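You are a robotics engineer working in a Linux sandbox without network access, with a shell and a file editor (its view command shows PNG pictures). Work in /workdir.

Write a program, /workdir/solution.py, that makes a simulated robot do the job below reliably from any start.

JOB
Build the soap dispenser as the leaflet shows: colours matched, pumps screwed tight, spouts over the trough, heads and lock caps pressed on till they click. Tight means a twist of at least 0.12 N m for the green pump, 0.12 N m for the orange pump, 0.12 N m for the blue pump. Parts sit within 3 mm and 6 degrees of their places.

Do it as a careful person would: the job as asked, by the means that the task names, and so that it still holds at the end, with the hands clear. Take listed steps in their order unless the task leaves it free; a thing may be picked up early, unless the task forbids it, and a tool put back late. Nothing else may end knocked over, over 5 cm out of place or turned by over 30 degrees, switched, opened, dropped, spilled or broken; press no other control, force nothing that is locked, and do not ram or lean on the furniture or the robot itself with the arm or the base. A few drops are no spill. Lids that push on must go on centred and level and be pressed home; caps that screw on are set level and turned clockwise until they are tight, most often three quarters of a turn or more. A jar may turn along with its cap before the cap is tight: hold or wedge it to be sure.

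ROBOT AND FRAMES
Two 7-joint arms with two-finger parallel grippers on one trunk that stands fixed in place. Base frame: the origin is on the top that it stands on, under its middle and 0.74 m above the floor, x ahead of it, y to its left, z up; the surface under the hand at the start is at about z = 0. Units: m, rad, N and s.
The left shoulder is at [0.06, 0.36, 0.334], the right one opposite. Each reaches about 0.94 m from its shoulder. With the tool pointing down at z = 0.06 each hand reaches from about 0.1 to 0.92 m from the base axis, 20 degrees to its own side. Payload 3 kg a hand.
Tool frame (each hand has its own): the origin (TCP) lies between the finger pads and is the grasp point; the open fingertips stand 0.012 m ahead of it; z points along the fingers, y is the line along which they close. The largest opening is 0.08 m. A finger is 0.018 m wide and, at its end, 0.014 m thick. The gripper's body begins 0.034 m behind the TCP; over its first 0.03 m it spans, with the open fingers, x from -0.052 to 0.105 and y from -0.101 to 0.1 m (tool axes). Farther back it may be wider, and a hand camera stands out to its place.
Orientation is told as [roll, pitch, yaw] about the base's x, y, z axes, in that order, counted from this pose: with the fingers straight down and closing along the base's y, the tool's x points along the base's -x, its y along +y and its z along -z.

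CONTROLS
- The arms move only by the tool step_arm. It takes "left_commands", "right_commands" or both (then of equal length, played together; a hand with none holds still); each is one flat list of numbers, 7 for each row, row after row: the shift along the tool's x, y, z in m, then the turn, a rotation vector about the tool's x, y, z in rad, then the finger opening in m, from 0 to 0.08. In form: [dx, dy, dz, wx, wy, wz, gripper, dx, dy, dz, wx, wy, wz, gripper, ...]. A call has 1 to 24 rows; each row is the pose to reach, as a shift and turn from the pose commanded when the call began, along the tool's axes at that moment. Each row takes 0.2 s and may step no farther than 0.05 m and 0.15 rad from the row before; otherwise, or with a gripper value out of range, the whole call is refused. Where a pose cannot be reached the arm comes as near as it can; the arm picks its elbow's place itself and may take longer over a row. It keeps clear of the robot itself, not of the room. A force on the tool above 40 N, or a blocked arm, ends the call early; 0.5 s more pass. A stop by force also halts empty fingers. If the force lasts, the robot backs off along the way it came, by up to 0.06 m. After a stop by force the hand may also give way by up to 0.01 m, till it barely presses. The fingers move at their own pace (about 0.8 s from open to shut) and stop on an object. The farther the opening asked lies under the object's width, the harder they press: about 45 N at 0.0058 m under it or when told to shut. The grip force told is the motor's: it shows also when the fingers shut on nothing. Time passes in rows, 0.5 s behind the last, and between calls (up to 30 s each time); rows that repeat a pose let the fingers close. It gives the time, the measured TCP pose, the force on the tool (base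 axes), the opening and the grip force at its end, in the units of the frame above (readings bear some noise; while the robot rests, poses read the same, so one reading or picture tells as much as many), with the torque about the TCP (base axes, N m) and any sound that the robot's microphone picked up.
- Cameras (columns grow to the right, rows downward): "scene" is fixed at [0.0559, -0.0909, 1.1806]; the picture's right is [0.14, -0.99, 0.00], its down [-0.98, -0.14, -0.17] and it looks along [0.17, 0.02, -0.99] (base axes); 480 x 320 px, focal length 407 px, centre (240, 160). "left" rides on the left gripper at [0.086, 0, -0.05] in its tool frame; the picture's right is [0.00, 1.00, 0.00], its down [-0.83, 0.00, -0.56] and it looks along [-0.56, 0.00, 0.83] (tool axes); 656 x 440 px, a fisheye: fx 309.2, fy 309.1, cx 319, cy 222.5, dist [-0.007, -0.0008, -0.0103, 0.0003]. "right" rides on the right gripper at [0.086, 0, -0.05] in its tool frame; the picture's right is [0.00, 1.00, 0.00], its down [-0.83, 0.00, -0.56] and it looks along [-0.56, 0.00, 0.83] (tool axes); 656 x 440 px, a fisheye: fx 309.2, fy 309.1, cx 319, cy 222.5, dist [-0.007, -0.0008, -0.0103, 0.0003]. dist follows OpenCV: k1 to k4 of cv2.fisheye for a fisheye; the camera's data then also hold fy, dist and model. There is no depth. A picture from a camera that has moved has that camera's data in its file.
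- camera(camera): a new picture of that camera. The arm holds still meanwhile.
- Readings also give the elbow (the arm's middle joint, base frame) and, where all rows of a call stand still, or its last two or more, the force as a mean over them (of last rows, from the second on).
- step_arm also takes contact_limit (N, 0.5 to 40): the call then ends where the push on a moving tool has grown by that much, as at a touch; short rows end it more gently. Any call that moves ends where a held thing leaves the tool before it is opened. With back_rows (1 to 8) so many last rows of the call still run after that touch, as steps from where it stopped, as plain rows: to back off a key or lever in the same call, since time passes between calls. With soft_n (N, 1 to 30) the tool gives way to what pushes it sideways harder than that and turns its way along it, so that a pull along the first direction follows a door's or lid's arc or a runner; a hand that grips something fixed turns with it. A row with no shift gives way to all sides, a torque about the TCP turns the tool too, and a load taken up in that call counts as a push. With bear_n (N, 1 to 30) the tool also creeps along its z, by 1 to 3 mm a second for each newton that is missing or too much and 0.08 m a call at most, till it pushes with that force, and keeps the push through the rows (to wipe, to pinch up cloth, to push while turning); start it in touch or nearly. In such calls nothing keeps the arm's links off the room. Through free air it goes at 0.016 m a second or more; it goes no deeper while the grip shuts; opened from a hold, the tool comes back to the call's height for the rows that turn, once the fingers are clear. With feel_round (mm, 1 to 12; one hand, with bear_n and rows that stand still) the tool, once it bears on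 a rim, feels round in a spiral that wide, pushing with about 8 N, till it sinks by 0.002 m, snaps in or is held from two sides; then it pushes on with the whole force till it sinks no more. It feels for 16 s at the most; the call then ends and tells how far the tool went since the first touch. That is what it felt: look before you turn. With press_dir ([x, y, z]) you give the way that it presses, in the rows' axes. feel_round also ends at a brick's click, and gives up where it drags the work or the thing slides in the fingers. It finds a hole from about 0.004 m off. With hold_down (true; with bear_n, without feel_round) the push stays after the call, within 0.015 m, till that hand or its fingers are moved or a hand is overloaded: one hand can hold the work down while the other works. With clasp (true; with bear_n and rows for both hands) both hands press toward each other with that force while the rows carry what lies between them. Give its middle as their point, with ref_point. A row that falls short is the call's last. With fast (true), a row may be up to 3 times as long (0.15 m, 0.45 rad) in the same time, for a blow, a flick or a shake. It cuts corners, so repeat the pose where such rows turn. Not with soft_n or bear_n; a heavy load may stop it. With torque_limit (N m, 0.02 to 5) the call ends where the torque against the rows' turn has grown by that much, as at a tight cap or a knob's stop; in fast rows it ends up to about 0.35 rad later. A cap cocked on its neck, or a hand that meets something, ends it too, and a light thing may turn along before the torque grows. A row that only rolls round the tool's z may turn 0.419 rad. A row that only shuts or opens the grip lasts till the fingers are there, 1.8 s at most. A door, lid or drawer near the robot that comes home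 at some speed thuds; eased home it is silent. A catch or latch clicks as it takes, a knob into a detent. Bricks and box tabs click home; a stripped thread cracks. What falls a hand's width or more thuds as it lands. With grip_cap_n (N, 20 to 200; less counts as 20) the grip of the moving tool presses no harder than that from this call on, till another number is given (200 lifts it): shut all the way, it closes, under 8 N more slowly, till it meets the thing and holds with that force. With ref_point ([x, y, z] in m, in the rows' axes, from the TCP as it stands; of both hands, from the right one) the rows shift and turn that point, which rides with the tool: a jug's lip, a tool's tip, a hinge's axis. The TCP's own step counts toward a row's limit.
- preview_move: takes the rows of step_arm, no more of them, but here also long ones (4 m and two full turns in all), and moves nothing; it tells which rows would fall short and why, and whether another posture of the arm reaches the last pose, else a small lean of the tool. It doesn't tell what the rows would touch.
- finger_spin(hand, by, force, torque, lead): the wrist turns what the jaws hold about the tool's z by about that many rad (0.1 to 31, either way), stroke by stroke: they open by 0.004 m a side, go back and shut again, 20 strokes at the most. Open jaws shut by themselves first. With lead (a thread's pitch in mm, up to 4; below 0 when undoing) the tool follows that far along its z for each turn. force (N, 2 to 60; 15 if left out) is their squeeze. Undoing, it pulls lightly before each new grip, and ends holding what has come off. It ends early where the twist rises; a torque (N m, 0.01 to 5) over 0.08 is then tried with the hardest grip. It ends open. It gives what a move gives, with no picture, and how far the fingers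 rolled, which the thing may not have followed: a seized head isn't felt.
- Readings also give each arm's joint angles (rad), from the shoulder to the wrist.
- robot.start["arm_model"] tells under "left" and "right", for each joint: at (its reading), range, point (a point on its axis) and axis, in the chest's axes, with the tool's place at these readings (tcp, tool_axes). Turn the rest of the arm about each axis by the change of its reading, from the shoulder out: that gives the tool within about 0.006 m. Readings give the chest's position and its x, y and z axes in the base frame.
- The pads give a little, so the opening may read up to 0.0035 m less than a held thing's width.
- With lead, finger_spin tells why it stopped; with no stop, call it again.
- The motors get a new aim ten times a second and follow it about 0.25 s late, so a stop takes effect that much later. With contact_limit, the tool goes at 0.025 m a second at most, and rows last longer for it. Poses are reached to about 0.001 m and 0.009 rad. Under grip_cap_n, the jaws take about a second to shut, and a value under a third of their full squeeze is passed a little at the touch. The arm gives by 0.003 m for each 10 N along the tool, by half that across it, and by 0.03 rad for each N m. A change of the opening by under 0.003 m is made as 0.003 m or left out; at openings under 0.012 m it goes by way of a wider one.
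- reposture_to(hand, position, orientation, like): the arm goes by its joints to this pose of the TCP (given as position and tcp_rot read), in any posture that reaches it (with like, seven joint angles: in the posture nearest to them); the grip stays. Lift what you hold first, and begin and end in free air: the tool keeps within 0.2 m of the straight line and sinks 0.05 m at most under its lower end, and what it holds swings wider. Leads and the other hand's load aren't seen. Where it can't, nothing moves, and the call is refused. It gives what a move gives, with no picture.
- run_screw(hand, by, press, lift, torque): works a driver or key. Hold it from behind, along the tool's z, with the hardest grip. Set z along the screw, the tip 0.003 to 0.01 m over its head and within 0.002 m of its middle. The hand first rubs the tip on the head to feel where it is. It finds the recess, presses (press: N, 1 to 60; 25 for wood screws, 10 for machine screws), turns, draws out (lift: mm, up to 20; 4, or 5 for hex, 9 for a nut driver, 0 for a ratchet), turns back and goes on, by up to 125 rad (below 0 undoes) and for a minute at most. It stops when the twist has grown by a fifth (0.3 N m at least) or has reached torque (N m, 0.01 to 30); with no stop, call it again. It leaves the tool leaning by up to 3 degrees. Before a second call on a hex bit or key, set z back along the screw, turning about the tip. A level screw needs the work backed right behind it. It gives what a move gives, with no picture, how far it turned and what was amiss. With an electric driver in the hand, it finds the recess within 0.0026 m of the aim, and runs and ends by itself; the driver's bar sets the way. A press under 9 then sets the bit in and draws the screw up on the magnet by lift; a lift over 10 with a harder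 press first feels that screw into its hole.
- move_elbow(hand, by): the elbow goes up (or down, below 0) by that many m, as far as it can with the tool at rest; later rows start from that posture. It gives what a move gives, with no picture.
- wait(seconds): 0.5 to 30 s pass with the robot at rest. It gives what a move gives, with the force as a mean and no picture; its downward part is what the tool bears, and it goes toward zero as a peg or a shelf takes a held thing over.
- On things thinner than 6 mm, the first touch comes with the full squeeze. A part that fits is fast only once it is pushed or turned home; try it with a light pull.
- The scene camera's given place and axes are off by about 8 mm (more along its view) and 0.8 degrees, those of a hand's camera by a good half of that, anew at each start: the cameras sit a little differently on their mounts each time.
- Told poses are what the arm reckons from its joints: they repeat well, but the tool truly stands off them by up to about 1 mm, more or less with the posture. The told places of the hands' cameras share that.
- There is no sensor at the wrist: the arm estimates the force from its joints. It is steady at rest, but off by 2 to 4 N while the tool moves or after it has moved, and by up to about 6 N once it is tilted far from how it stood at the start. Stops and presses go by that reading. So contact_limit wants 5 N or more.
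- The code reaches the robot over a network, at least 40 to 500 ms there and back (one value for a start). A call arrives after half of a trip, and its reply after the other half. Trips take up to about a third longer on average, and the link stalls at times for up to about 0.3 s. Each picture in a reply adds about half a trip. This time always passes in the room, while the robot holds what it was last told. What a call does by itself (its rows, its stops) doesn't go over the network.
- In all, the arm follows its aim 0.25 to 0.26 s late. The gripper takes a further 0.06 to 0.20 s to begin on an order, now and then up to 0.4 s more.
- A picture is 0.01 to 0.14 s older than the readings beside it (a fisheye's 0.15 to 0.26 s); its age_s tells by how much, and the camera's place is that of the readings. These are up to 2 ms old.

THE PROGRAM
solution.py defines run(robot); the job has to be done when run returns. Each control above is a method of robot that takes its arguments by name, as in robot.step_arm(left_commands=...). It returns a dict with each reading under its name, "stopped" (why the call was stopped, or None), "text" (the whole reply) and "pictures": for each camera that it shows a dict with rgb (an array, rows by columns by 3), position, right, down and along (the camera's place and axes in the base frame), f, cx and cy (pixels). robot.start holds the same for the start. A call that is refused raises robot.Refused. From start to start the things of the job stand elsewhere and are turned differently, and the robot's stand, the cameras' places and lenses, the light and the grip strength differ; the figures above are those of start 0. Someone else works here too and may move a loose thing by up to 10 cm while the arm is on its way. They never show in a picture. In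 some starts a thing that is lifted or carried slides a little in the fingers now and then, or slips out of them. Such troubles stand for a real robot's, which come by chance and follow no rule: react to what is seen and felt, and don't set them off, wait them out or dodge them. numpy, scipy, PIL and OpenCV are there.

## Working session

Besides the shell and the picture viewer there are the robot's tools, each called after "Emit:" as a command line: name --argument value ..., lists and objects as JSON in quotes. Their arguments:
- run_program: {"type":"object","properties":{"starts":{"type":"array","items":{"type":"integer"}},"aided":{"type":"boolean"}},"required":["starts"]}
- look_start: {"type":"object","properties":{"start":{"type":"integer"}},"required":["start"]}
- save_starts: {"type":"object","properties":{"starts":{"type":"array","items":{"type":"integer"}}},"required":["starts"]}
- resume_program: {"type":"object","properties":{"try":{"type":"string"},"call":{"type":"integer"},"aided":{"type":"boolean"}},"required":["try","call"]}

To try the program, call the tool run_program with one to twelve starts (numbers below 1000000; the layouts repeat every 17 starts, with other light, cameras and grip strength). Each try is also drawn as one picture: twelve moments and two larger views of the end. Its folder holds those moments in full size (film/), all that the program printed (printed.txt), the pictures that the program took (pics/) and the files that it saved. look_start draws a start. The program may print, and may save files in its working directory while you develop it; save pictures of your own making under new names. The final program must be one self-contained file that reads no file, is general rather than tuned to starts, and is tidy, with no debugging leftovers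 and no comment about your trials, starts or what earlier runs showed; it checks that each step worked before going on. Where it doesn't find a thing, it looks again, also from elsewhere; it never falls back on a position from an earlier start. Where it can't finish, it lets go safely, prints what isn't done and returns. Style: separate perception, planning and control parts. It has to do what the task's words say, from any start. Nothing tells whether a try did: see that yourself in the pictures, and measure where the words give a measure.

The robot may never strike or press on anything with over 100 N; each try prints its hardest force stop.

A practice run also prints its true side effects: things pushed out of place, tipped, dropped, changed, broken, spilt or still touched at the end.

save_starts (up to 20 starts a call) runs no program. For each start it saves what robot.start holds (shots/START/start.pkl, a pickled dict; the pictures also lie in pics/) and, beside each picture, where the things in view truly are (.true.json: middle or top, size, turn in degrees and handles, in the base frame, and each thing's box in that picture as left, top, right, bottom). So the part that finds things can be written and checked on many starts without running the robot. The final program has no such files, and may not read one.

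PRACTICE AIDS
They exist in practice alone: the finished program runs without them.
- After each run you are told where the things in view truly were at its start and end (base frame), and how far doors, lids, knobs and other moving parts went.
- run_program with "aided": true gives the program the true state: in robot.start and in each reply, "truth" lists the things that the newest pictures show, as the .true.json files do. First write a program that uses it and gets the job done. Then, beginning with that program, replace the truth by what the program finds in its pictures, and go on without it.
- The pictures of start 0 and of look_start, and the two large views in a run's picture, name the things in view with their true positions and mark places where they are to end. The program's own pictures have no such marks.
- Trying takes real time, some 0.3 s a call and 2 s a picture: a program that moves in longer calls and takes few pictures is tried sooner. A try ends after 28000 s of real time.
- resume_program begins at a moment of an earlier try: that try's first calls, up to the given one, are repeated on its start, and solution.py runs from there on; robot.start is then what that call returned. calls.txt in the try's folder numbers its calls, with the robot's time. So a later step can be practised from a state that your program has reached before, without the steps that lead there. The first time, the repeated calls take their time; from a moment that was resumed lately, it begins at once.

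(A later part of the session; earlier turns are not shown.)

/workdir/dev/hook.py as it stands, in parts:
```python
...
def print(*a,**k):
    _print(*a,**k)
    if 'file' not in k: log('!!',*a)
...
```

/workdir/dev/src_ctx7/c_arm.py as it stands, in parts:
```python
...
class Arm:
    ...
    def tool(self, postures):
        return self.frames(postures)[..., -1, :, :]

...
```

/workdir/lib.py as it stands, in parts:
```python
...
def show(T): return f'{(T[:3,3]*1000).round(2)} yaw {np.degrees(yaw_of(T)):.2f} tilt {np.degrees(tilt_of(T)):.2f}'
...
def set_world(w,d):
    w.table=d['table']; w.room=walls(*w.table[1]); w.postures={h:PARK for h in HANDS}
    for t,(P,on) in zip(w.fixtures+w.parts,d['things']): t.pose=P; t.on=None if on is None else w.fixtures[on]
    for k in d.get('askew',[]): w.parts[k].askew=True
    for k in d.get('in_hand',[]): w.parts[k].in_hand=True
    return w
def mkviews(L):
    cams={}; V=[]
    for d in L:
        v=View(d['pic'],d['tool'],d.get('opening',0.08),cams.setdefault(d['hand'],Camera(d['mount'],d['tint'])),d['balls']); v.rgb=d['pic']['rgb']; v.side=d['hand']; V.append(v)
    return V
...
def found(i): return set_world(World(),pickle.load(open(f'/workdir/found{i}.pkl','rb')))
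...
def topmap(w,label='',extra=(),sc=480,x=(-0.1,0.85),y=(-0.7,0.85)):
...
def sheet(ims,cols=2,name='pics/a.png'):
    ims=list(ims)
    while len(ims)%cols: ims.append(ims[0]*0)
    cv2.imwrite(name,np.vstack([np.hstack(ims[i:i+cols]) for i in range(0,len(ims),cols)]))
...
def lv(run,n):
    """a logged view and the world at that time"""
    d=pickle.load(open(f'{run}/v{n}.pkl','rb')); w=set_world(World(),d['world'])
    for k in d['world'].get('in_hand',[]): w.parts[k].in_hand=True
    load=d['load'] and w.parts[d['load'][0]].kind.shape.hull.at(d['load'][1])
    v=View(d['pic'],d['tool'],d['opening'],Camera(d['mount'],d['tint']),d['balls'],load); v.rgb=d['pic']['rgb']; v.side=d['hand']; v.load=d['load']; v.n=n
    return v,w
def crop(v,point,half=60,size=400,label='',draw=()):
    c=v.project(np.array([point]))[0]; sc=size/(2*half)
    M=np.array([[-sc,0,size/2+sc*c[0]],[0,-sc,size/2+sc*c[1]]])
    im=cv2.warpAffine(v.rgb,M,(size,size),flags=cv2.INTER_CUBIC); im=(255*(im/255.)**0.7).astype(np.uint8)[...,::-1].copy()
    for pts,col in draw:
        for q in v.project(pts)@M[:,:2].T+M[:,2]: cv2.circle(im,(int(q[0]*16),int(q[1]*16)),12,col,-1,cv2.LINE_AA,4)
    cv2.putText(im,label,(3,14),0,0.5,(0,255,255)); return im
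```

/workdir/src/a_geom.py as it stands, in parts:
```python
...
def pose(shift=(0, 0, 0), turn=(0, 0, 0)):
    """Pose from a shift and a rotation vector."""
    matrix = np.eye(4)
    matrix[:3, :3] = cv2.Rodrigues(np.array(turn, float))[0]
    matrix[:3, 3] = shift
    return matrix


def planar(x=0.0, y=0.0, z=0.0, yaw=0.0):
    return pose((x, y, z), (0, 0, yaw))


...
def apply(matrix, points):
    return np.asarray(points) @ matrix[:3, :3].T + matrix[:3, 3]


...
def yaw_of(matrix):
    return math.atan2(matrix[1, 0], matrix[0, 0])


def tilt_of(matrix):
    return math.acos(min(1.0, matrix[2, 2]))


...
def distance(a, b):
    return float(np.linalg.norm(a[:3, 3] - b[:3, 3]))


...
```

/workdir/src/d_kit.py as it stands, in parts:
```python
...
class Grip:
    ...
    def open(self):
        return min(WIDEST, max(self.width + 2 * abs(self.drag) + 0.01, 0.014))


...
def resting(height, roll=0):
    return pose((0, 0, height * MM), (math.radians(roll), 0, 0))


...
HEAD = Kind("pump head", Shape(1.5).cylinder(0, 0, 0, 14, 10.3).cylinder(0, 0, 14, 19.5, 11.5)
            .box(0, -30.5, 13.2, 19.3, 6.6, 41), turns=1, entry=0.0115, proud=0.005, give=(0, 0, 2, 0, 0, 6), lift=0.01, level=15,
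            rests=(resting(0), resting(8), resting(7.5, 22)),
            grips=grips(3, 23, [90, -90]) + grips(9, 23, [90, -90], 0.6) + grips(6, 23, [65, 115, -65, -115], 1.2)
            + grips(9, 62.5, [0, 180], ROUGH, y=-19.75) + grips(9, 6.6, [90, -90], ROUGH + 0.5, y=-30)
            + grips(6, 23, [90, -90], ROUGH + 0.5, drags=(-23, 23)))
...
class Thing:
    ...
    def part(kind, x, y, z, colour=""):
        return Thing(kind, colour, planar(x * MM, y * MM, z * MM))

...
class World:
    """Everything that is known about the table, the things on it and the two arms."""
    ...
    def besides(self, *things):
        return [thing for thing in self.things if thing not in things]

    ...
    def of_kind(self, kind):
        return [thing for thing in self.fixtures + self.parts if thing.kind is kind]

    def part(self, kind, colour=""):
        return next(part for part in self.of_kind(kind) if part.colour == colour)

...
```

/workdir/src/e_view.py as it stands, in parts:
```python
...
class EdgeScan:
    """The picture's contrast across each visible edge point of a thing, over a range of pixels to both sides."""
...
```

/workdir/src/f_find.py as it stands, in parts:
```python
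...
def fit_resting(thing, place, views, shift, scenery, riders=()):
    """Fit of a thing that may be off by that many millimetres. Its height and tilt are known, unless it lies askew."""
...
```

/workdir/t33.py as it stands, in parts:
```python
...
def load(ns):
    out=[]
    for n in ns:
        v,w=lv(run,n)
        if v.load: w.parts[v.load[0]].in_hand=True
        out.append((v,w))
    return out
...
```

```bash
cd /workdir; cat lib.py; cat lg.sh; grep -n "green pump head" runs/033_start48/log.txt | cut -c1-200
```

```text
import glob,pickle,time,sys,warnings
import numpy as np
for _f in sorted(glob.glob('/workdir/src/*.py')): exec(compile(open(_f).read(),_f,'exec'))
DEBUG=False
np.set_printoptions(precision=4,suppress=True,linewidth=170)
BASEBALLS=np.array([(0.06,y,z,0.08) for y in(-.36,.36) for z in(0.05,0.14,0.22,0.3)])
def told(p):
    T=np.eye(4); T[:3,:3]=Rotation.from_matrix(np.c_[p['right'],p['down'],p['along']]).as_matrix(); T[:3,3]=p['position']; return T
def oldview(run,n,mount=None,opening=0.08):
    d=pickle.load(open(f'{run}/{n}.pkl','rb')); p=d['pic']; tool=np.eye(4); tool[:3,3],tool[:3,:3]=d['pose']
    M=np.eye(4); M[:3,:3]=np.c_[(0,1,0),(-0.8267,0,-0.5627),(-0.5627,0,0.8267)]; M[:3,:3]=Rotation.from_matrix(M[:3,:3]).as_matrix(); M[:3,3]=(0.086,0,-0.05)
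    v=View(p,told(p)@inverse(M),opening,Camera(M,None) if mount is None else mount,BASEBALLS); v.rgb=p['rgb']
    if v.camera.table_tint is None: v.camera.table_tint=mode_tint(v)
    v.x=0; v.name=n; v.truth=d.get('truth'); return v
def show(T): return f'{(T[:3,3]*1000).round(2)} yaw {np.degrees(yaw_of(T)):.2f} tilt {np.degrees(tilt_of(T)):.2f}'
def overlay(items,size=(480,360),cols=4,name='pics/a.png',pad=12,whole=False):
    """items: (view,[(kind,pose)...],scenery,label)"""
    ims=[]
    for v,things,scen,label in items:
        uvs=[v.project(EdgeScan(k,P,v,scen,2).points) for k,P in things]; uv=np.vstack(uvs+[np.zeros((0,2))])
        if not len(uv) or whole: lo,hi=np.array([0,0.]),np.array([656,440.])
        else: lo,hi=uv.min(0)-pad,uv.max(0)+pad
        sc=min(size[0]/(hi-lo)[0],size[1]/(hi-lo)[1]); c=(lo+hi)/2
        M=np.array([[-sc,0,size[0]/2+sc*c[0]],[0,-sc,size[1]/2+sc*c[1]]])
        im=cv2.warpAffine(v.rgb,M,size,flags=cv2.INTER_CUBIC); im=(255*(im/255.)**0.7).astype(np.uint8)
        for u,col in zip(uvs,itertools.cycle([(255,0,60),(255,255,0),(0,255,255)])):
            for q in u@M[:,:2].T+M[:,2]: cv2.circle(im,(int(q[0]*16),int(q[1]*16)),12,col,-1,cv2.LINE_AA,4)
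        cv2.putText(im,label,(3,14),0,0.5,(255,255,0)); ims.append(im)
    cols=min(cols,len(ims))
    while len(ims)%cols: ims.append(ims[0]*0)
    cv2.imwrite(name,np.vstack([np.hstack(ims[i:i+cols]) for i in range(0,len(ims),cols)])[...,::-1])

def mode_tint(v):
    t=v.raw_tint[20:-20:3,100:-100:3].reshape(-1,2); c=np.median(t,0)
    for r in(0.1,0.06,0.04,0.03,0.03): c=t[np.linalg.norm(t-c,axis=1)<r].mean(0)
    return c

def views_of(f,told=False):
    cams={}; V=[]
    for d in pickle.load(open(f,'rb')):
        cam=cams.setdefault(d['hand'],Camera(d['told'] if told else d['mount'],d['tint']))
        v=View(d['pic'],d['tool'],0.08,cam,d['balls']); v.rgb=d['pic']['rgb']; v.side=d['hand']; V.append(v)
    return V

def survey_views(run):
    cams={}; out={}
    for f in ('mid','cal_left','cal_right','high'):
        out[f]=[]
        for d in pickle.load(open(f'{run}/{f}.pkl','rb')):
            cam=cams.setdefault(d['hand'],Camera(d['mount'],d['tint']))
            if f.startswith('cal'): cam.mount=d['mount']
            v=View(d['pic'],d['tool'],0.08,cam,d['balls']); v.rgb=d['pic']['rgb']; v.side=d['hand']; out[f].append(v)
    return out
def srun(i): return sorted(glob.glob(f'runs/02[0-2]_start{i}/mid.pkl'))[-1][:-8]
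def set_world(w,d):
    w.table=d['table']; w.room=walls(*w.table[1]); w.postures={h:PARK for h in HANDS}
    for t,(P,on) in zip(w.fixtures+w.parts,d['things']): t.pose=P; t.on=None if on is None else w.fixtures[on]
    for k in d.get('askew',[]): w.parts[k].askew=True
    for k in d.get('in_hand',[]): w.parts[k].in_hand=True
    return w
def mkviews(L):
    cams={}; V=[]
    for d in L:
        v=View(d['pic'],d['tool'],d.get('opening',0.08),cams.setdefault(d['hand'],Camera(d['mount'],d['tint'])),d['balls']); v.rgb=d['pic']['rgb']; v.side=d['hand']; V.append(v)
    return V
def wdict(w): return dict(table=w.table,things=[(t.pose,None if t.on is None else w.fixtures.index(t.on)) for t in w.fixtures+w.parts])
Ls=pickle.load(open('/workdir/layouts.pkl','rb'))
def err(i,t):
    o=[]
    if t.pose is None: return (999,0)
    for k,c,P in Ls[i%17]:
        if k==t.kind.name and c==t.colour:
            D=inverse(P)@t.pose; o.append((np.linalg.norm(D[:3,3])*1000,0 if t.kind.turns==ROUND else np.degrees(wrap(yaw_of(D),2*math.pi/t.kind.turns))))
    return min(o) if o else (-1,0)
def errs(i,w): return ' '.join(f'{t}!{e[0]:.0f}/{e[1]:.0f}' for t in w.fixtures+w.parts for e in[err(i,t)] if e[0]>2.5 or abs(e[1])>2.5)
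def found(i): return set_world(World(),pickle.load(open(f'/workdir/found{i}.pkl','rb')))
BGR={'green':(60,160,60),'orange':(0,130,255),'blue':(220,100,30),'wood':(120,170,200),'grey':(110,110,110)}
def topmap(w,label='',extra=(),sc=480,x=(-0.1,0.85),y=(-0.7,0.85)):
    im=np.full((int((x[1]-x[0])*sc),int((y[1]-y[0])*sc),3),255,np.uint8)
    def px(P): return np.c_[(y[1]-P[:,1])*sc,(x[1]-P[:,0])*sc]
    def draw(B,col,fill=True):
        for c in B.corners():
            h=cv2.convexHull((px(c)*16).astype(np.int32))
            cv2.fillConvexPoly(im,h,col,cv2.LINE_AA,4) if fill else cv2.polylines(im,[h],True,col,1,cv2.LINE_AA,4)
    draw(w.room,(220,220,220)); draw(ROBOT_FITTINGS,(200,200,200))
    for s in(-1,1): cv2.circle(im,tuple(px(np.array([[0.06,0.36*s]]))[0].astype(int)),int(0.07*sc),(150,150,150),1)
    for t in w.things: draw(t.hull,BGR[t.tint] if t.kind not in(BAR,TROUGH,CAP) else (200,0,200),t.kind is not LEAFLET and t.kind is not STAND)
    for B,col in extra: draw(B,col,False)
    cv2.putText(im,label,(3,16),0,0.6,(0,0,0)); return im
def sheet(ims,cols=2,name='pics/a.png'):
    ims=list(ims)
    while len(ims)%cols: ims.append(ims[0]*0)
    cv2.imwrite(name,np.vstack([np.hstack(ims[i:i+cols]) for i in range(0,len(ims),cols)]))
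def orthoview(v,c,half,z,px=500):
    g=np.linspace(half,-half,px); P=np.stack([c[0]+g[:,None]+0*g,c[1]+g[None,:]+0*g[:,None],z+0*g[:,None]+0*g],-1)
    im=cv2.remap(v.rgb,v.project(P).astype(np.float32),None,cv2.INTER_CUBIC); im=(255*(im/255.)**0.8).astype(np.uint8)[...,::-1].copy()
    for a in np.arange(-1,1,0.05):
        for ax in (0,1):
            k=int(round((c[ax]+half-a)/(2*half)*(px-1)))
            if 0<=k<px:
                s=im[k] if ax==0 else im[:,k]; s[::6]=(0,255,255)
                cv2.putText(im,f'{a*1000:.0f}',(0,k) if ax==0 else (k,10),0,0.35,(0,255,255))
    return im
def wire(v,B,im,col=(0,255,255),sc=1):
    for c in B.corners():
        for i in range(8):
            for b in (1,2,4):
                if not i&b:
                    P=np.linspace(c[i],c[i|b],40); ok=apply(inverse(v.pose),P)[:,2]>0.01; u=v.project(P)[ok]*sc
                    if len(u)>1: cv2.polylines(im,[(u*16).astype(np.int32)],False,col,1,cv2.LINE_AA,4)
    return im
def bright(v,sc=1): return cv2.resize((255*(v.rgb/255.)**0.7).astype(np.uint8)[...,::-1],None,fx=sc,fy=sc,interpolation=cv2.INTER_CUBIC)

def lv(run,n):
    """a logged view and the world at that time"""
    d=pickle.load(open(f'{run}/v{n}.pkl','rb')); w=set_world(World(),d['world'])
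    for k in d['world'].get('in_hand',[]): w.parts[k].in_hand=True
    load=d['load'] and w.parts[d['load'][0]].kind.shape.hull.at(d['load'][1])
    v=View(d['pic'],d['tool'],d['opening'],Camera(d['mount'],d['tint']),d['balls'],load); v.rgb=d['pic']['rgb']; v.side=d['hand']; v.load=d['load']; v.n=n
    return v,w
def crop(v,point,half=60,size=400,label='',draw=()):
    c=v.project(np.array([point]))[0]; sc=size/(2*half)
    M=np.array([[-sc,0,size/2+sc*c[0]],[0,-sc,size/2+sc*c[1]]])
    im=cv2.warpAffine(v.rgb,M,(size,size),flags=cv2.INTER_CUBIC); im=(255*(im/255.)**0.7).astype(np.uint8)[...,::-1].copy()
    for pts,col in draw:
        for q in v.project(pts)@M[:,:2].T+M[:,2]: cv2.circle(im,(int(q[0]*16),int(q[1]*16)),12,col,-1,cv2.LINE_AA,4)
    cv2.putText(im,label,(3,14),0,0.5,(0,255,255)); return im
#!/bin/sh
# lg.sh run from-pattern count
grep -v '^     fit\|^   miss' runs/$1/log.txt | sed 's/stopped in row [0-9]* (\(left\|right\) hand): the force on the tool changed.*/TOUCH/; s/; the commanded pose.*//; s/left_\|right_//g' | grep -m${5:-1} -B${3:-0} -A${4:-20} -- "$2" | cut -c1-${W:-200}
444:== t=1311.0 cpu=182 take green pump head left grip#72 4.0+0.2+0.6 RELAY [380.0 435.0 0.0|0.0 0.0 180.0]
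446:     fit v130 green pump head 3.0 [-1.0 -0.1 0.1|0.0 0.0 0.9] 0.78/193
447:     fit v130 green pump head 1.0 [-0.0 -0.0 0.1|0.0 0.0 0.0] 0.78/193
448:       green pump head True T[0.5, 0.8, 0.0] yaw-1.2 tilt0/0
449:   ** v131 green pump head [ 0.489 -0.184  0.01 ] -> [ 0.497 -0.244  0.01 ] yaw -179.0->177.0 tilt 0
450:     fit v131 green pump head 1.0 [-0.0 0.0 0.1|0.0 0.0 0.0] 0.46/365
451:       green pump head True T[-5.1, 61.0, 0.0] yaw-5.3 tilt0/0
453:!! green pump head: something is in the way
455:   ** v132 green pump head [ 0.497 -0.244  0.01 ] -> [ 0.497 -0.245  0.007] yaw 177.0->177.0 tilt 17
456:locate 5 12 doubt [] moved ['plate holder[216.2 464.3 0.0|0.0 0.0 84.6]', 'green pump head[495.7 -269.2 7.5|1.3 33.5 172.5]']
458:== t=1387.1 cpu=215 take green pump head right grip#56 1.5+0.3+0.1 
459:     fit v144 green pump head 3.0 [-0.4 2.0 -0.9|-0.0 0.8 2.1] 0.61/185
460:     fit v144 green pump head 1.0 [0.0 -0.0 -0.1|0.0 -0.0 -0.0] 0.61/185
461:       green pump head True T[-0.1, -4.3, -0.5] yaw-0.9 tilt17/22
462:     fit v145 green pump head 1.0 [-0.1 -0.1 -0.1|0.0 0.2 0.5] 0.52/360
463:       green pump head True T[-0.3, -4.3, -0.5] yaw-1.4 tilt17/22
465:     fit v146 green pump head 0.5 [-0.4 0.3 -0.4|-0.3 -0.0 0.4] 0.42/65
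466:     fit v146 green pump head 0.5 [-0.4 -0.1 -0.8|-0.0 0.1 2.5] 0.55/67
471:     fit v147 green pump head 0.5 [-0.5 0.1 -0.3|-0.1 0.0 0.1] 0.33/64
472:     fit v147 green pump head 0.5 [-0.4 -0.2 -0.6|-0.0 0.1 2.4] 0.59/68
```

```bash
cd /workdir; ls runs | tr '\n' ' '; cat sl.py; python3 sl.py 031 | cut -c1-160 | head -40
```

```text
002_start1 003_start0 004_start0 005_start0 006_start1 006_start8 007_start0 007_start10 007_start11 007_start12 007_start13 007_start2 007_start3 007_start4 007_start5 007_start6 007_start7 007_start9 008_start14 008_start15 008_start16 009_start0 010_start1 011_start0 012_start0 013_start0 014_start0 015_start0 016_start0 017_start1 017_start3 018_start3 019_start2 020_start1 020_start3 020_start4 021_start0 021_start1 021_start2 021_start5 021_start6 021_start7 021_start8 022_start26 022_start27 022_start28 022_start29 022_start30 022_start31 022_start32 022_start33 022_start6 023_start0 024_start0 025_start0 026_start0 026_start5 027_start34 027_start35 027_start36 027_start37 027_start38 027_start39 027_start40 027_start41 027_start42 027_start43 027_start44 027_start45 028_start46 029_start34 029_start35 029_start36 029_start37 029_start38 029_start39 029_start40 029_start41 029_start42 029_start43 029_start44 029_start45 030_start38 030_start39 030_start44 031_start38 031_start39 031_start44 032_start36 032_start42 033_start47 033_start48 034_start47 035_start47 036_start47 import re,sys,glob
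for f in sorted(glob.glob(f'runs/{sys.argv[1]}_start*/log.txt')):
    out=[];cur=''
    for l in open(f):
        m=re.match(r'== t=([\d.]+) .* take (.*?) (left|right) grip#(-?\d+)',l)
        if m: cur=m[2].replace('name ','').replace('lock ','').replace('pump head','head').split()[-1]+'#'+m[4]; first=True
        if 'took True' in l: out.append(cur)
        m=re.search(r'hand v(\d+) before T\[(.*?)\] yaw(\S+) tilt(\d+)/(\d+)',l)
        if m:
            t=[float(x) for x in m[2].split(',')]
            if max(map(abs,t))>2.6 or abs(int(m[4])-int(m[5]))>2: out[-1]+=f'(v{m[1]} {t} tilt{m[4]}/{m[5]})'
        if 'left the tool' in l and l.startswith('     t='): out[-1]+=' DROP@'+l.split()[0][2:]+l.split()[1]
    print(f.split('start')[1][:-8],' '.join(out))
38 bottle#-1 plate#-1(v75 [2.5, 0.2, -2.8] tilt4/0) trough#-1 head#0 plate#-1
39 bottle#-1 plate#-1(v66 [2.9, -0.2, -1.3] tilt0/0)(v67 [1.6, -0.3, -1.5] tilt3/0) trough#-1(v82 [1.2, -0.6, -4.9] tilt0/0) head#7(v98 [-2.8, -2.0, -1.8] tilt1
44 bottle#-1 plate#-1 DROP@306.3z=377.0 trough#-1(v69 [-0.6, -0.1, -6.6] tilt0/0) plate#-1
```

```bash
cd /workdir; python3 sl.py 029 | sed 's/(v[^)]*)/*/g; s/#-\?[0-9]*//g' | cut -c1-200;python3 sl.py 027 | sed 's/(v[^)]*)/*/g; s/#-\?[0-9]*//g' | cut -c1-200; python3 sl.py 033 | sed 's/(v[^)]*)/*/g; s/#-\?[0-9]*//g' | cut -c1-220; cat t27.py
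```

```text
34 bar plate* plate plate DROP@378.0z=184.9 head**
35 bar plate* plate* DROP@385.5z=258.5 head
36 bar plate plate* plate trough bottle bottle bottle bar cap** cap pump pump
37 
38 plate* DROP@283.4z=120.5 plate* plate* plate** trough bottle bottle bottle bar bar* cap* cap pump pump pump head head head
39 plate plate* plate trough** DROP@486.2z=251.4 trough** bottle bottle bottle
40 bar plate* plate plate DROP@433.0z=230.2
41 bar DROP@211.0z=362.5 trough plate plate plate trough bottle bottle bottle bottle head head
42 plate* plate plate trough bottle bottle bottle bar cap** cap** cap pump pump pump head head
43 bar DROP@219.1z=163.8 plate plate plate* trough bottle bottle bottle bar cap cap** pump pump pump head head head**
44 bar DROP@211.9z=305.4 plate plate plate** trough bottle bottle bottle bar DROP@617.0z=291.7 bar* DROP@904.3z=208.5 head
45 
34 
35 
36 
37 
38 
39 
40 
41 
42 
43 
44 
45 
47 plate plate plate* DROP@521.0z=73.7 plate** plate** plate plate DROP@1116.6z=183.6 bar
48 bar plate plate plate trough bottle bottle bottle bar cap** cap pump pump pump head** head head
from lib import *
run=sys.argv[1]; ims=[]
for a in sys.argv[2:]:
    n,k=a.split(':')[:2]; half=int(a.split(':')[2]) if a.count(':')>1 else 70
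    v,w=lv(run,int(n)); 
    p=w.parts[int(k.strip('g'))]; P=w.goal(p) if k.endswith('g') else p.pose
    ims.append(crop(v,apply(P,p.kind.shape.outline.poses[0,:3,3]),half,400,a,[(EdgeScan(p,P,v,w.besides(p),2).points,(255,0,255))]))
sheet(ims,4)
```

```bash
cd /workdir; cat > t57.py <<'EOF'
from lib import *
ims=[]
for n in (132,142,143,144,145,146):
    v,w=lv('runs/033_start48',n); h=w.parts[13]
    P=w.parts[13].pose if n>=144 else lv('runs/033_start48',144)[1].parts[13].pose
    if n==146: P=v.tool@v.load[1]
    d=np.linalg.norm(P[:3,3]-v.pose[:3,3])
    ims.append(crop(v,apply(P,(0,-0.02,0.012)),half=max(30,0.045*309/d),label=str(n),draw=[(EdgeScan(h,P,v,[],2).points,(0,0,255))]))
sheet(ims,3)
EOF
python3 t57.py
```

```text
(no output)
```

View /workdir/pics/a.png

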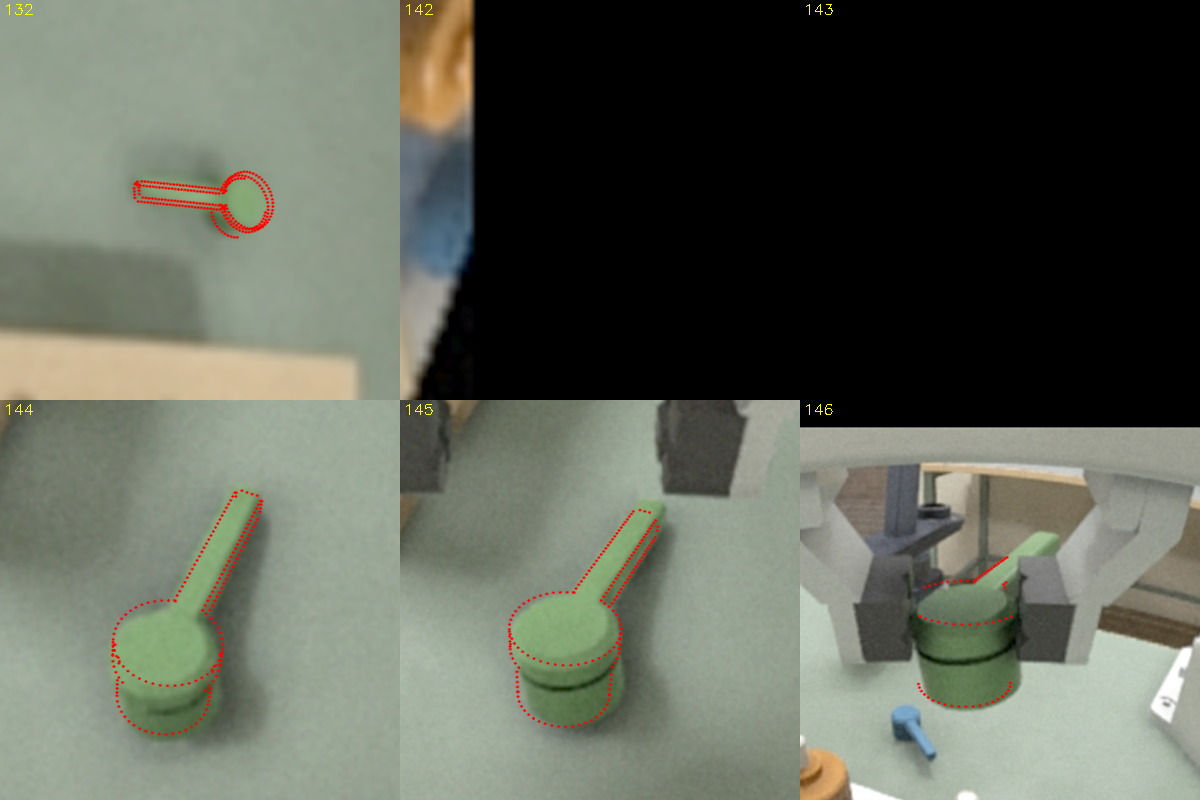

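```bash
cd /workdir; cat > t58.py <<'EOF'
from lib import *
import json
seen=set()
for f in sorted(glob.glob('runs/00[678]_start*/left0.pkl')+glob.glob('runs/00[678]_start*/right0.pkl')):
    d=pickle.load(open(f,'rb'))
    for t in d.get('truth') or []:
        if 'head' in t['name'] and (t['tilt'] or t['centre'][2]>0.011):
            k=(f.split('/')[1][4:],t['name'])
            if k not in seen: seen.add(k); print(k,t['centre'],t['tilt'],t['yaw'],t.get('size'))
for i in range(17):
    w=found(i); print(i,[(round(p.pose[2,3]*1000,1),round(np.degrees(tilt_of(p.pose)))) for p in w.of_kind(HEAD)], show(w.board.pose) if w.board.pose is not None else None)
EOF
python3 t58.py
```

```text
('start0', 'blue pump head') [0.193, -0.505, 0.009] 22 -110.0 [0.023, 0.064, 0.02]
('start11', 'orange pump head') [0.233, -0.364, 0.008] 24 -137.0 [0.023, 0.064, 0.02]
('start5', 'green pump head') [0.228, -0.413, 0.018] 0 7.0 [0.023, 0.064, 0.02]
0 [(np.float64(-0.1), 0), (np.float64(0.3), 0), (np.float64(6.6), 22)] [ 227.69 -441.42   -0.35] yaw 99.85 tilt 0.00
1 [(np.float64(-0.3), 0), (np.float64(-1.6), 0), (np.float64(-1.0), 0)] [223.    -0.48  -0.28] yaw 89.94 tilt 0.00
2 [(np.float64(1.4), 0), (np.float64(1.1), 0), (np.float64(-0.1), 0)] [ 272.74 -349.52    1.69] yaw 89.91 tilt 0.00
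3 [(np.float64(-1.1), 0), (np.float64(0.4), 0), (np.float64(0.2), 0)] [ 273.25 -549.17    0.95] yaw 90.27 tilt 0.00
4 [(np.float64(-1.2), 0), (np.float64(-0.8), 0), (np.float64(0.2), 0)] [ 272.92 -449.49    0.6 ] yaw 90.21 tilt 0.00
5 [(np.float64(8.1), 0), (np.float64(0.7), 0), (np.float64(0.5), 0)] [ 248.44 -355.04    0.82] yaw 83.89 tilt 0.00
6 [(np.float64(-0.7), 0), (np.float64(-0.2), 0), (np.float64(-0.4), 0)] [273.44  49.51   0.85] yaw 89.98 tilt 0.00
7 [(np.float64(-0.4), 0), (np.float64(0.5), 0), (np.float64(-0.6), 0)] [ 273.01 -400.24    0.03] yaw 90.07 tilt 0.00
8 [(np.float64(-0.4), 0), (np.float64(0.2), 0), (np.float64(-0.7), 0)] [ 271.36 -549.69    2.56] yaw 89.63 tilt 0.00
9 [(np.float64(-0.1), 0), (np.float64(1.0), 0), (np.float64(0.1), 0)] [271.84 -51.01   0.19] yaw 90.62 tilt 0.00
10 [(np.float64(0.6), 0), (np.float64(0.1), 0), (np.float64(1.0), 0)] [ 272.74 -450.07    1.04] yaw 89.77 tilt 0.00
11 [(np.float64(-0.7), 0), (np.float64(-0.8), 0), (np.float64(-0.5), 0)] [ 276.67 -348.46   -0.66] yaw 89.81 tilt 0.00
12 [(np.float64(-1.4), 0), (np.float64(-0.1), 0), (np.float64(0.4), 0)] [ 274.35 -550.29    0.4 ] yaw 90.25 tilt 0.00
13 [(np.float64(-0.7), 0), (np.float64(-0.8), 0), (np.float64(0.8), 0)] [ 273.03 -150.3     0.27] yaw 90.06 tilt 0.00
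14 [(np.float64(-0.4), 0), (np.float64(0.3), 0), (np.float64(-0.1), 0)] [ 273.12 -149.53   -0.25] yaw 89.97 tilt 0.00
15 [(np.float64(-0.5), 0), (np.float64(0.2), 0), (np.float64(-0.8), 0)] [ 272.93 -449.67    0.1 ] yaw 89.93 tilt 0.00
16 [(np.float64(-0.1), 0), (np.float64(-0.6), 0), (np.float64(0.3), 0)] [273.26 -49.73   0.02] yaw 89.98 tilt 0.00
```

```bash
cd /workdir; cat > t59.py <<'EOF'
from lib import *
import re
def truth(run,n,name):
    for t in pickle.load(open(f'{run}/v{n}.pkl','rb')).get('truth') or []:
        if t['name']==name: return t
def err(P,t): return f"{((np.array(t['centre'])-apply(P,(0,-.0205,.01)))@P[:3,:3]*1000).round(1)} tilt {np.degrees(tilt_of(P)):.1f}/{t['tilt']} r{np.degrees(P[2,0]):.1f}" if t else f'tilt {np.degrees(tilt_of(P)):.1f}'
for f in sorted(glob.glob('runs/029_*/log.txt')+glob.glob('runs/033_*/log.txt')):
    run=f[:-8]; L=open(f).read().split('\n')
    for i,l in enumerate(L):
        m=re.match(r'== .* take (\w+) pump head',l)
        if not m: continue
        ns=sorted({int(x) for k in L[i+1:i+9] for x in re.findall(r'fit v(\d+) \w+ pump head [13]\.',k)})
        if len(ns)<2: continue
        v,w=lv(run,ns[0]); v2,_=lv(run,ns[1]); h=w.part(HEAD,m[1]); t=truth(run,ns[0],str(h)); sc=w.besides(h)
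        base=planar(*h.pose[:2,3],0,yaw_of(h.pose)); out=[]
        for rest in (resting(0),resting(5,20)):
            g=replace(h,askew=rest[2,2]<0.99)
            a=fit_resting(g,base@rest,[v],3,sc); a=fit_resting(g,a.pose,[v],1,sc); b=fit_resting(g,a.pose,[v,v2],1,sc)
            out.append(f'{a.support:.2f} {b.support:.2f} {err(b.pose,t)}')
        print(run[5:],m[1][0],ns[0],' | '.join(out))
EOF
python3 t59.py
```

```text
029_start34 b 132 0.61 0.58 [-1.1  0.4 -1. ] tilt 0.0/22 r0.0 | 0.72 0.80 [-0.1 -1.1  0.7] tilt 20.4/22 r-7.1
029_start35 o 143 0.64 0.65 [-0.5  0.7  0. ] tilt 0.0/0 r0.0 | 0.75 0.60 [-1.1 -0.   4. ] tilt 25.9/0 r2.7
029_start38 g 144 0.73 0.74 [-0.8 -1.   0. ] tilt 0.0/0 r0.0 | 0.79 0.77 [-1.  -0.9  0.9] tilt 1.5/0 r-0.9
029_start38 o 148 0.79 0.65 [-0.2 -0.1  0. ] tilt 0.0/0 r0.0 | 0.38 0.43 [-0.1 -0.1  0.9] tilt 5.1/0 r-0.8
029_start38 b 152 0.70 0.68 [-0.2 -1.4  0. ] tilt 0.0/0 r0.0 | 0.68 0.69 [-0.3 -1.3  0. ] tilt 0.6/0 r0.5
029_start41 g 105 0.82 0.80 [ 0.4 -0.4  0. ] tilt 0.0/0 r0.0 | 0.63 0.73 [ 0.3 -0.1  1.5] tilt 2.5/0 r0.3
029_start41 o 110 0.86 0.69 [0.8 1.4 0. ] tilt 0.0/0 r0.0 | 0.82 0.59 [-1.2  0.2  5.1] tilt 9.5/0 r1.4
029_start42 g 129 0.67 0.67 [-0.   1.3  0. ] tilt 0.0/0 r0.0 | 0.70 0.71 [-0.   1.3  0.6] tilt 1.0/0 r-0.0
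029_start42 o 133 0.69 0.37 [-0.3  1.5  0. ] tilt 0.0/0 r0.0 | 0.67 0.37 [-0.4  0.3  2.8] tilt 20.1/0 r1.1
029_start42 o 151 0.68 0.63 [-1.  1.  0.] tilt 0.0/0 r0.0 | 0.75 0.58 [-1.2 -0.3  3.4] tilt 10.5/0 r0.7
029_start42 b 173 0.82 0.66 [0.3 1.4 0. ] tilt 0.0/0 r0.0 | 0.67 0.48 [-2.4 -0.6  7.8] tilt 17.6/0 r13.0
029_start42 b 193 0.60 0.67 [0.1 0.2 0. ] tilt 0.0/0 r0.0 | 0.61 0.63 [-0.4 -0.5  1.3] tilt 6.6/0 r3.9
029_start42 b 211 0.79 0.76 [-0.5  0.6  0. ] tilt 0.0/0 r0.0 | 0.74 0.73 [-1.5 -0.8 -0.7] tilt 11.2/0 r6.0
029_start43 g 123 0.79 0.75 [0.9 1.4 0. ] tilt 0.0/0 r0.0 | 0.82 0.55 [1.1 0.7 1.8] tilt 24.9/0 r-1.0
029_start43 o 127 0.54 0.58 [-0.5 -0.5  0. ] tilt 0.0/0 r0.0 | 0.54 0.52 [0.  1.3 3.3] tilt 9.1/0 r9.1
029_start43 b 131 0.77 0.72 [-0.3 -0.7  0. ] tilt 0.0/0 r0.0 | 0.71 0.64 [-0.3  0.3  3.8] tilt 10.7/0 r-0.2
029_start44 b 148 0.75 0.77 [-0.  -1.4  0. ] tilt 0.0/0 r0.0 | 0.72 0.65 [ 0.  -0.1  4.5] tilt 10.4/0 r-0.7
033_start48 g 130 0.78 0.46 [0.5 0.8 0. ] tilt 0.0/0 r0.0 | 0.65 0.41 [-0.7  0.1  3. ] tilt 6.6/0 r-2.5
033_start48 g 144 0.54 0.58 [ 0.4  1.6 -3. ] tilt 0.0/17 r0.0 | 0.83 0.84 [ 1.2 -2.7 -1.2] tilt 17.3/17 r-6.6
033_start48 o 149 0.65 0.66 [0.4 1.7 0. ] tilt 0.0/0 r0.0 | 0.62 0.47 [0.7 1.1 2.2] tilt 24.6/0 r-1.7
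033_start48 b 154 0.77 0.71 [0.1 1.  0. ] tilt 0.0/0 r0.0 | 0.78 0.56 [ 0.3 -0.1  3.2] tilt 26.0/0 r-0.8
```

```bash
cd /workdir; cat > t60.py <<'EOF'
from lib import *
import re,collections
R=collections.defaultdict(list)
for f in sorted(glob.glob('runs/029_*/log.txt')+glob.glob('runs/03[13]_*/log.txt')):
    run=f[:-8]; L=open(f).read().split('\n')
    for i,l in enumerate(L):
        m=re.match(r'== .* take (.*?) (left|right)',l)
        if not m: continue
        seg=[]
        for k in L[i+1:i+16]:
            if 'took' in k or k.startswith('=='): break
            seg.append(k)
        ns=sorted({int(x) for k in seg for x in re.findall(r'fit v(\d+) '+m[1]+r' [13]\.',k)})
        if len(ns)<2: continue
        v,w=lv(run,ns[1]); c=[p for p in w.parts if str(p)==m[1] and p.loose]
        p=min(c,key=lambda p:distance(p.pose,v.tool))
        a=fit_resting(p,p.pose,[v],1,w.besides(p))
        moved=any('** v%d %s'%(ns[1],m[1][:8]) in k for k in seg)
        R[p.kind.name].append((round(a.support,2),a.count,f'{run[5:8]}_{run[14:]}:{ns[1]}'+'M'*moved))
for k,r in R.items(): r.sort(); print(k,len(r),r[:7],'min count',min(x[1] for x in r))
EOF
python3 t60.py
```

```text
lock bar 32 [(0.85, 346, '029_45:130'), (0.86, 329, '033_47:176'), (0.88, 345, '029_45:116'), (0.91, 331, '029_45:102'), (0.91, 331, '029_45:86'), (0.92, 332, '029_45:52'), (0.94, 221, '029_45:36')] min count 221
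name plate 48 [(0.0, 140, '033_47:91M'), (0.39, 97, '033_47:158'), (0.49, 104, '033_48:67'), (0.56, 141, '033_47:72'), (0.57, 106, '029_38:57'), (0.59, 143, '033_47:67'), (0.62, 100, '029_36:47')] min count 70
pump head 23 [(0.0, 194, '029_42:134M'), (0.04, 172, '033_48:131M'), (0.44, 177, '033_48:145'), (0.5, 180, '029_43:128'), (0.56, 176, '029_42:174'), (0.58, 166, '031_38:91'), (0.59, 165, '033_48:150')] min count 135
trough 13 [(0.76, 192, '029_42:46'), (0.77, 220, '029_43:78'), (0.79, 194, '029_44:60'), (0.8, 232, '029_39:52'), (0.83, 290, '031_39:70'), (0.84, 233, '033_48:77'), (0.86, 228, '029_41:69')] min count 192
bottle 28 [(0.41, 270, '029_42:75'), (0.55, 274, '029_42:54'), (0.55, 278, '029_36:59'), (0.58, 281, '033_48:87'), (0.58, 293, '029_41:97'), (0.59, 276, '029_44:68'), (0.6, 246, '033_48:82')] min count 151
lock cap 11 [(0.49, 124, '029_38:122'), (0.54, 129, '029_42:84'), (0.62, 84, '029_42:111'), (0.64, 128, '029_36:76'), (0.74, 138, '029_36:72'), (0.75, 130, '029_38:126'), (0.8, 131, '033_48:103')] min count 84
pump 14 [(0.66, 176, '033_48:125'), (0.69, 116, '029_42:125'), (0.69, 180, '029_36:80'), (0.7, 174, '029_43:119'), (0.71, 177, '029_38:140'), (0.77, 117, '029_42:120'), (0.77, 175, '029_43:109')] min count 116
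```

```bash
cd /workdir; cat > t61.py <<'EOF'
from lib import *
d=pickle.load(open('runs/033_start47/locate9.pkl','rb')); w=set_world(World(),d['after']); V=mkviews(d['views'])
p=w.parts[2]; print(show(p.pose))
V=sorted(V,key=lambda v:distance(v.pose,p.pose))[:2]
im=topmap(w,sc=1500,x=(0.2,0.56),y=(0.0,0.42))
ims=[crop(v,p.pose[:3,3],90,540) for v in V]
cv2.imwrite('pics/a.png',np.hstack([cv2.resize(im,(630,540))]+ims))
EOF
python3 t61.py; cat t23.py; cat t21.py
```

```text
[382.72 131.6    2.  ] yaw -4.71 tilt 90.00
from lib import *
import collections
def why(w,p,place,rise,hand):
    S=Space(w,hand,w.besides(p)); C=collections.Counter(); bestgap=(-1,)
    for k,g in enumerate(p.kind.grips):
        held=inverse(g.tool)
        if PALM.gaps_to(p.kind.shape.hull.at(held), 0.01).min() < PALM_GAP: continue
        for pl in [x@g.tool@planar(y=g.drag)@held for x in alike(p,place)]:
            tool=pl@g.tool; a=S.gap(PALM,[tool],0.02)[0]; b=S.gap(fingers(g.open),[tool],0.01)[0]
            bestgap=max(bestgap,(round(min(a-PALM_GAP,b-FINGER_GAP),4),k,round(a,4),round(b,4)))
            if a<PALM_GAP: C['palm']+=1; continue
            if b<FINGER_GAP: C['finger']+=1; continue
            Q=S.arm.postures(tool); Q=Q[S.arm.slack(Q)>JOINT_SLACK]
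            if not len(Q): C['ik']+=1; continue
            gp=S.arm_gap(S.arm.frames(Q),hand_boxes(g.open,p,held)).max()
            if gp<0: C['arm']+=1; C['armgap']=max(C.get('armgap',-999),round(gp*1000)); continue
            C['ok' if visit(S,p,[pl],held,g.open,rise) else 'way']+=1
    return dict(C),tuple(map(float,bestgap))
for i,k in eval(sys.argv[1]):
    w=found(i); p=w.parts[k]
    if i in (6,13):
        for c,P in zip(w.of_kind(CAP),[P for k,c,P in Ls[i] if k=='lock cap']): c.pose=P
    for q in w.parts[:k]: q.pose=w.goal(q); q.on=w.stand
    print(i,p,(p.pose[:3,3]*1000).round())
    for h in HANDS: print('    ',h,why(w,p,p.pose,p.kind.lift,h))
from lib import *
for i in map(int,sys.argv[1:]):
    w=found(i); out=[]; t=time.time()
    if i in (6,13):
        for c,P in zip(w.of_kind(CAP),[P for k,c,P in Ls[i] if k=='lock cap']): c.pose=P
    for p in w.parts:
        for k in range(4):
            T=next_transfer(w,p)
            nm=lambda p:p.kind.name.split()[-1][:4]
            if not T: out.append(nm(p)+':NONE'); break
            out.append((nm(p) if T.seats else 'RELAY-'+nm(T.part))+f":{T.hand[0]}{T.grip.cost:.1f}+{T.take.cost:.1f}+{T.leave.cost:.1f}"*bool(T.cost>2.5 or not T.seats))
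            T.part.pose=T.leave.place; T.part.on=None
            if T.seats: break
        p.pose=w.goal(p); p.on=w.stand
    print(i,' '.join(out),round(time.time()-t),flush=True)
```

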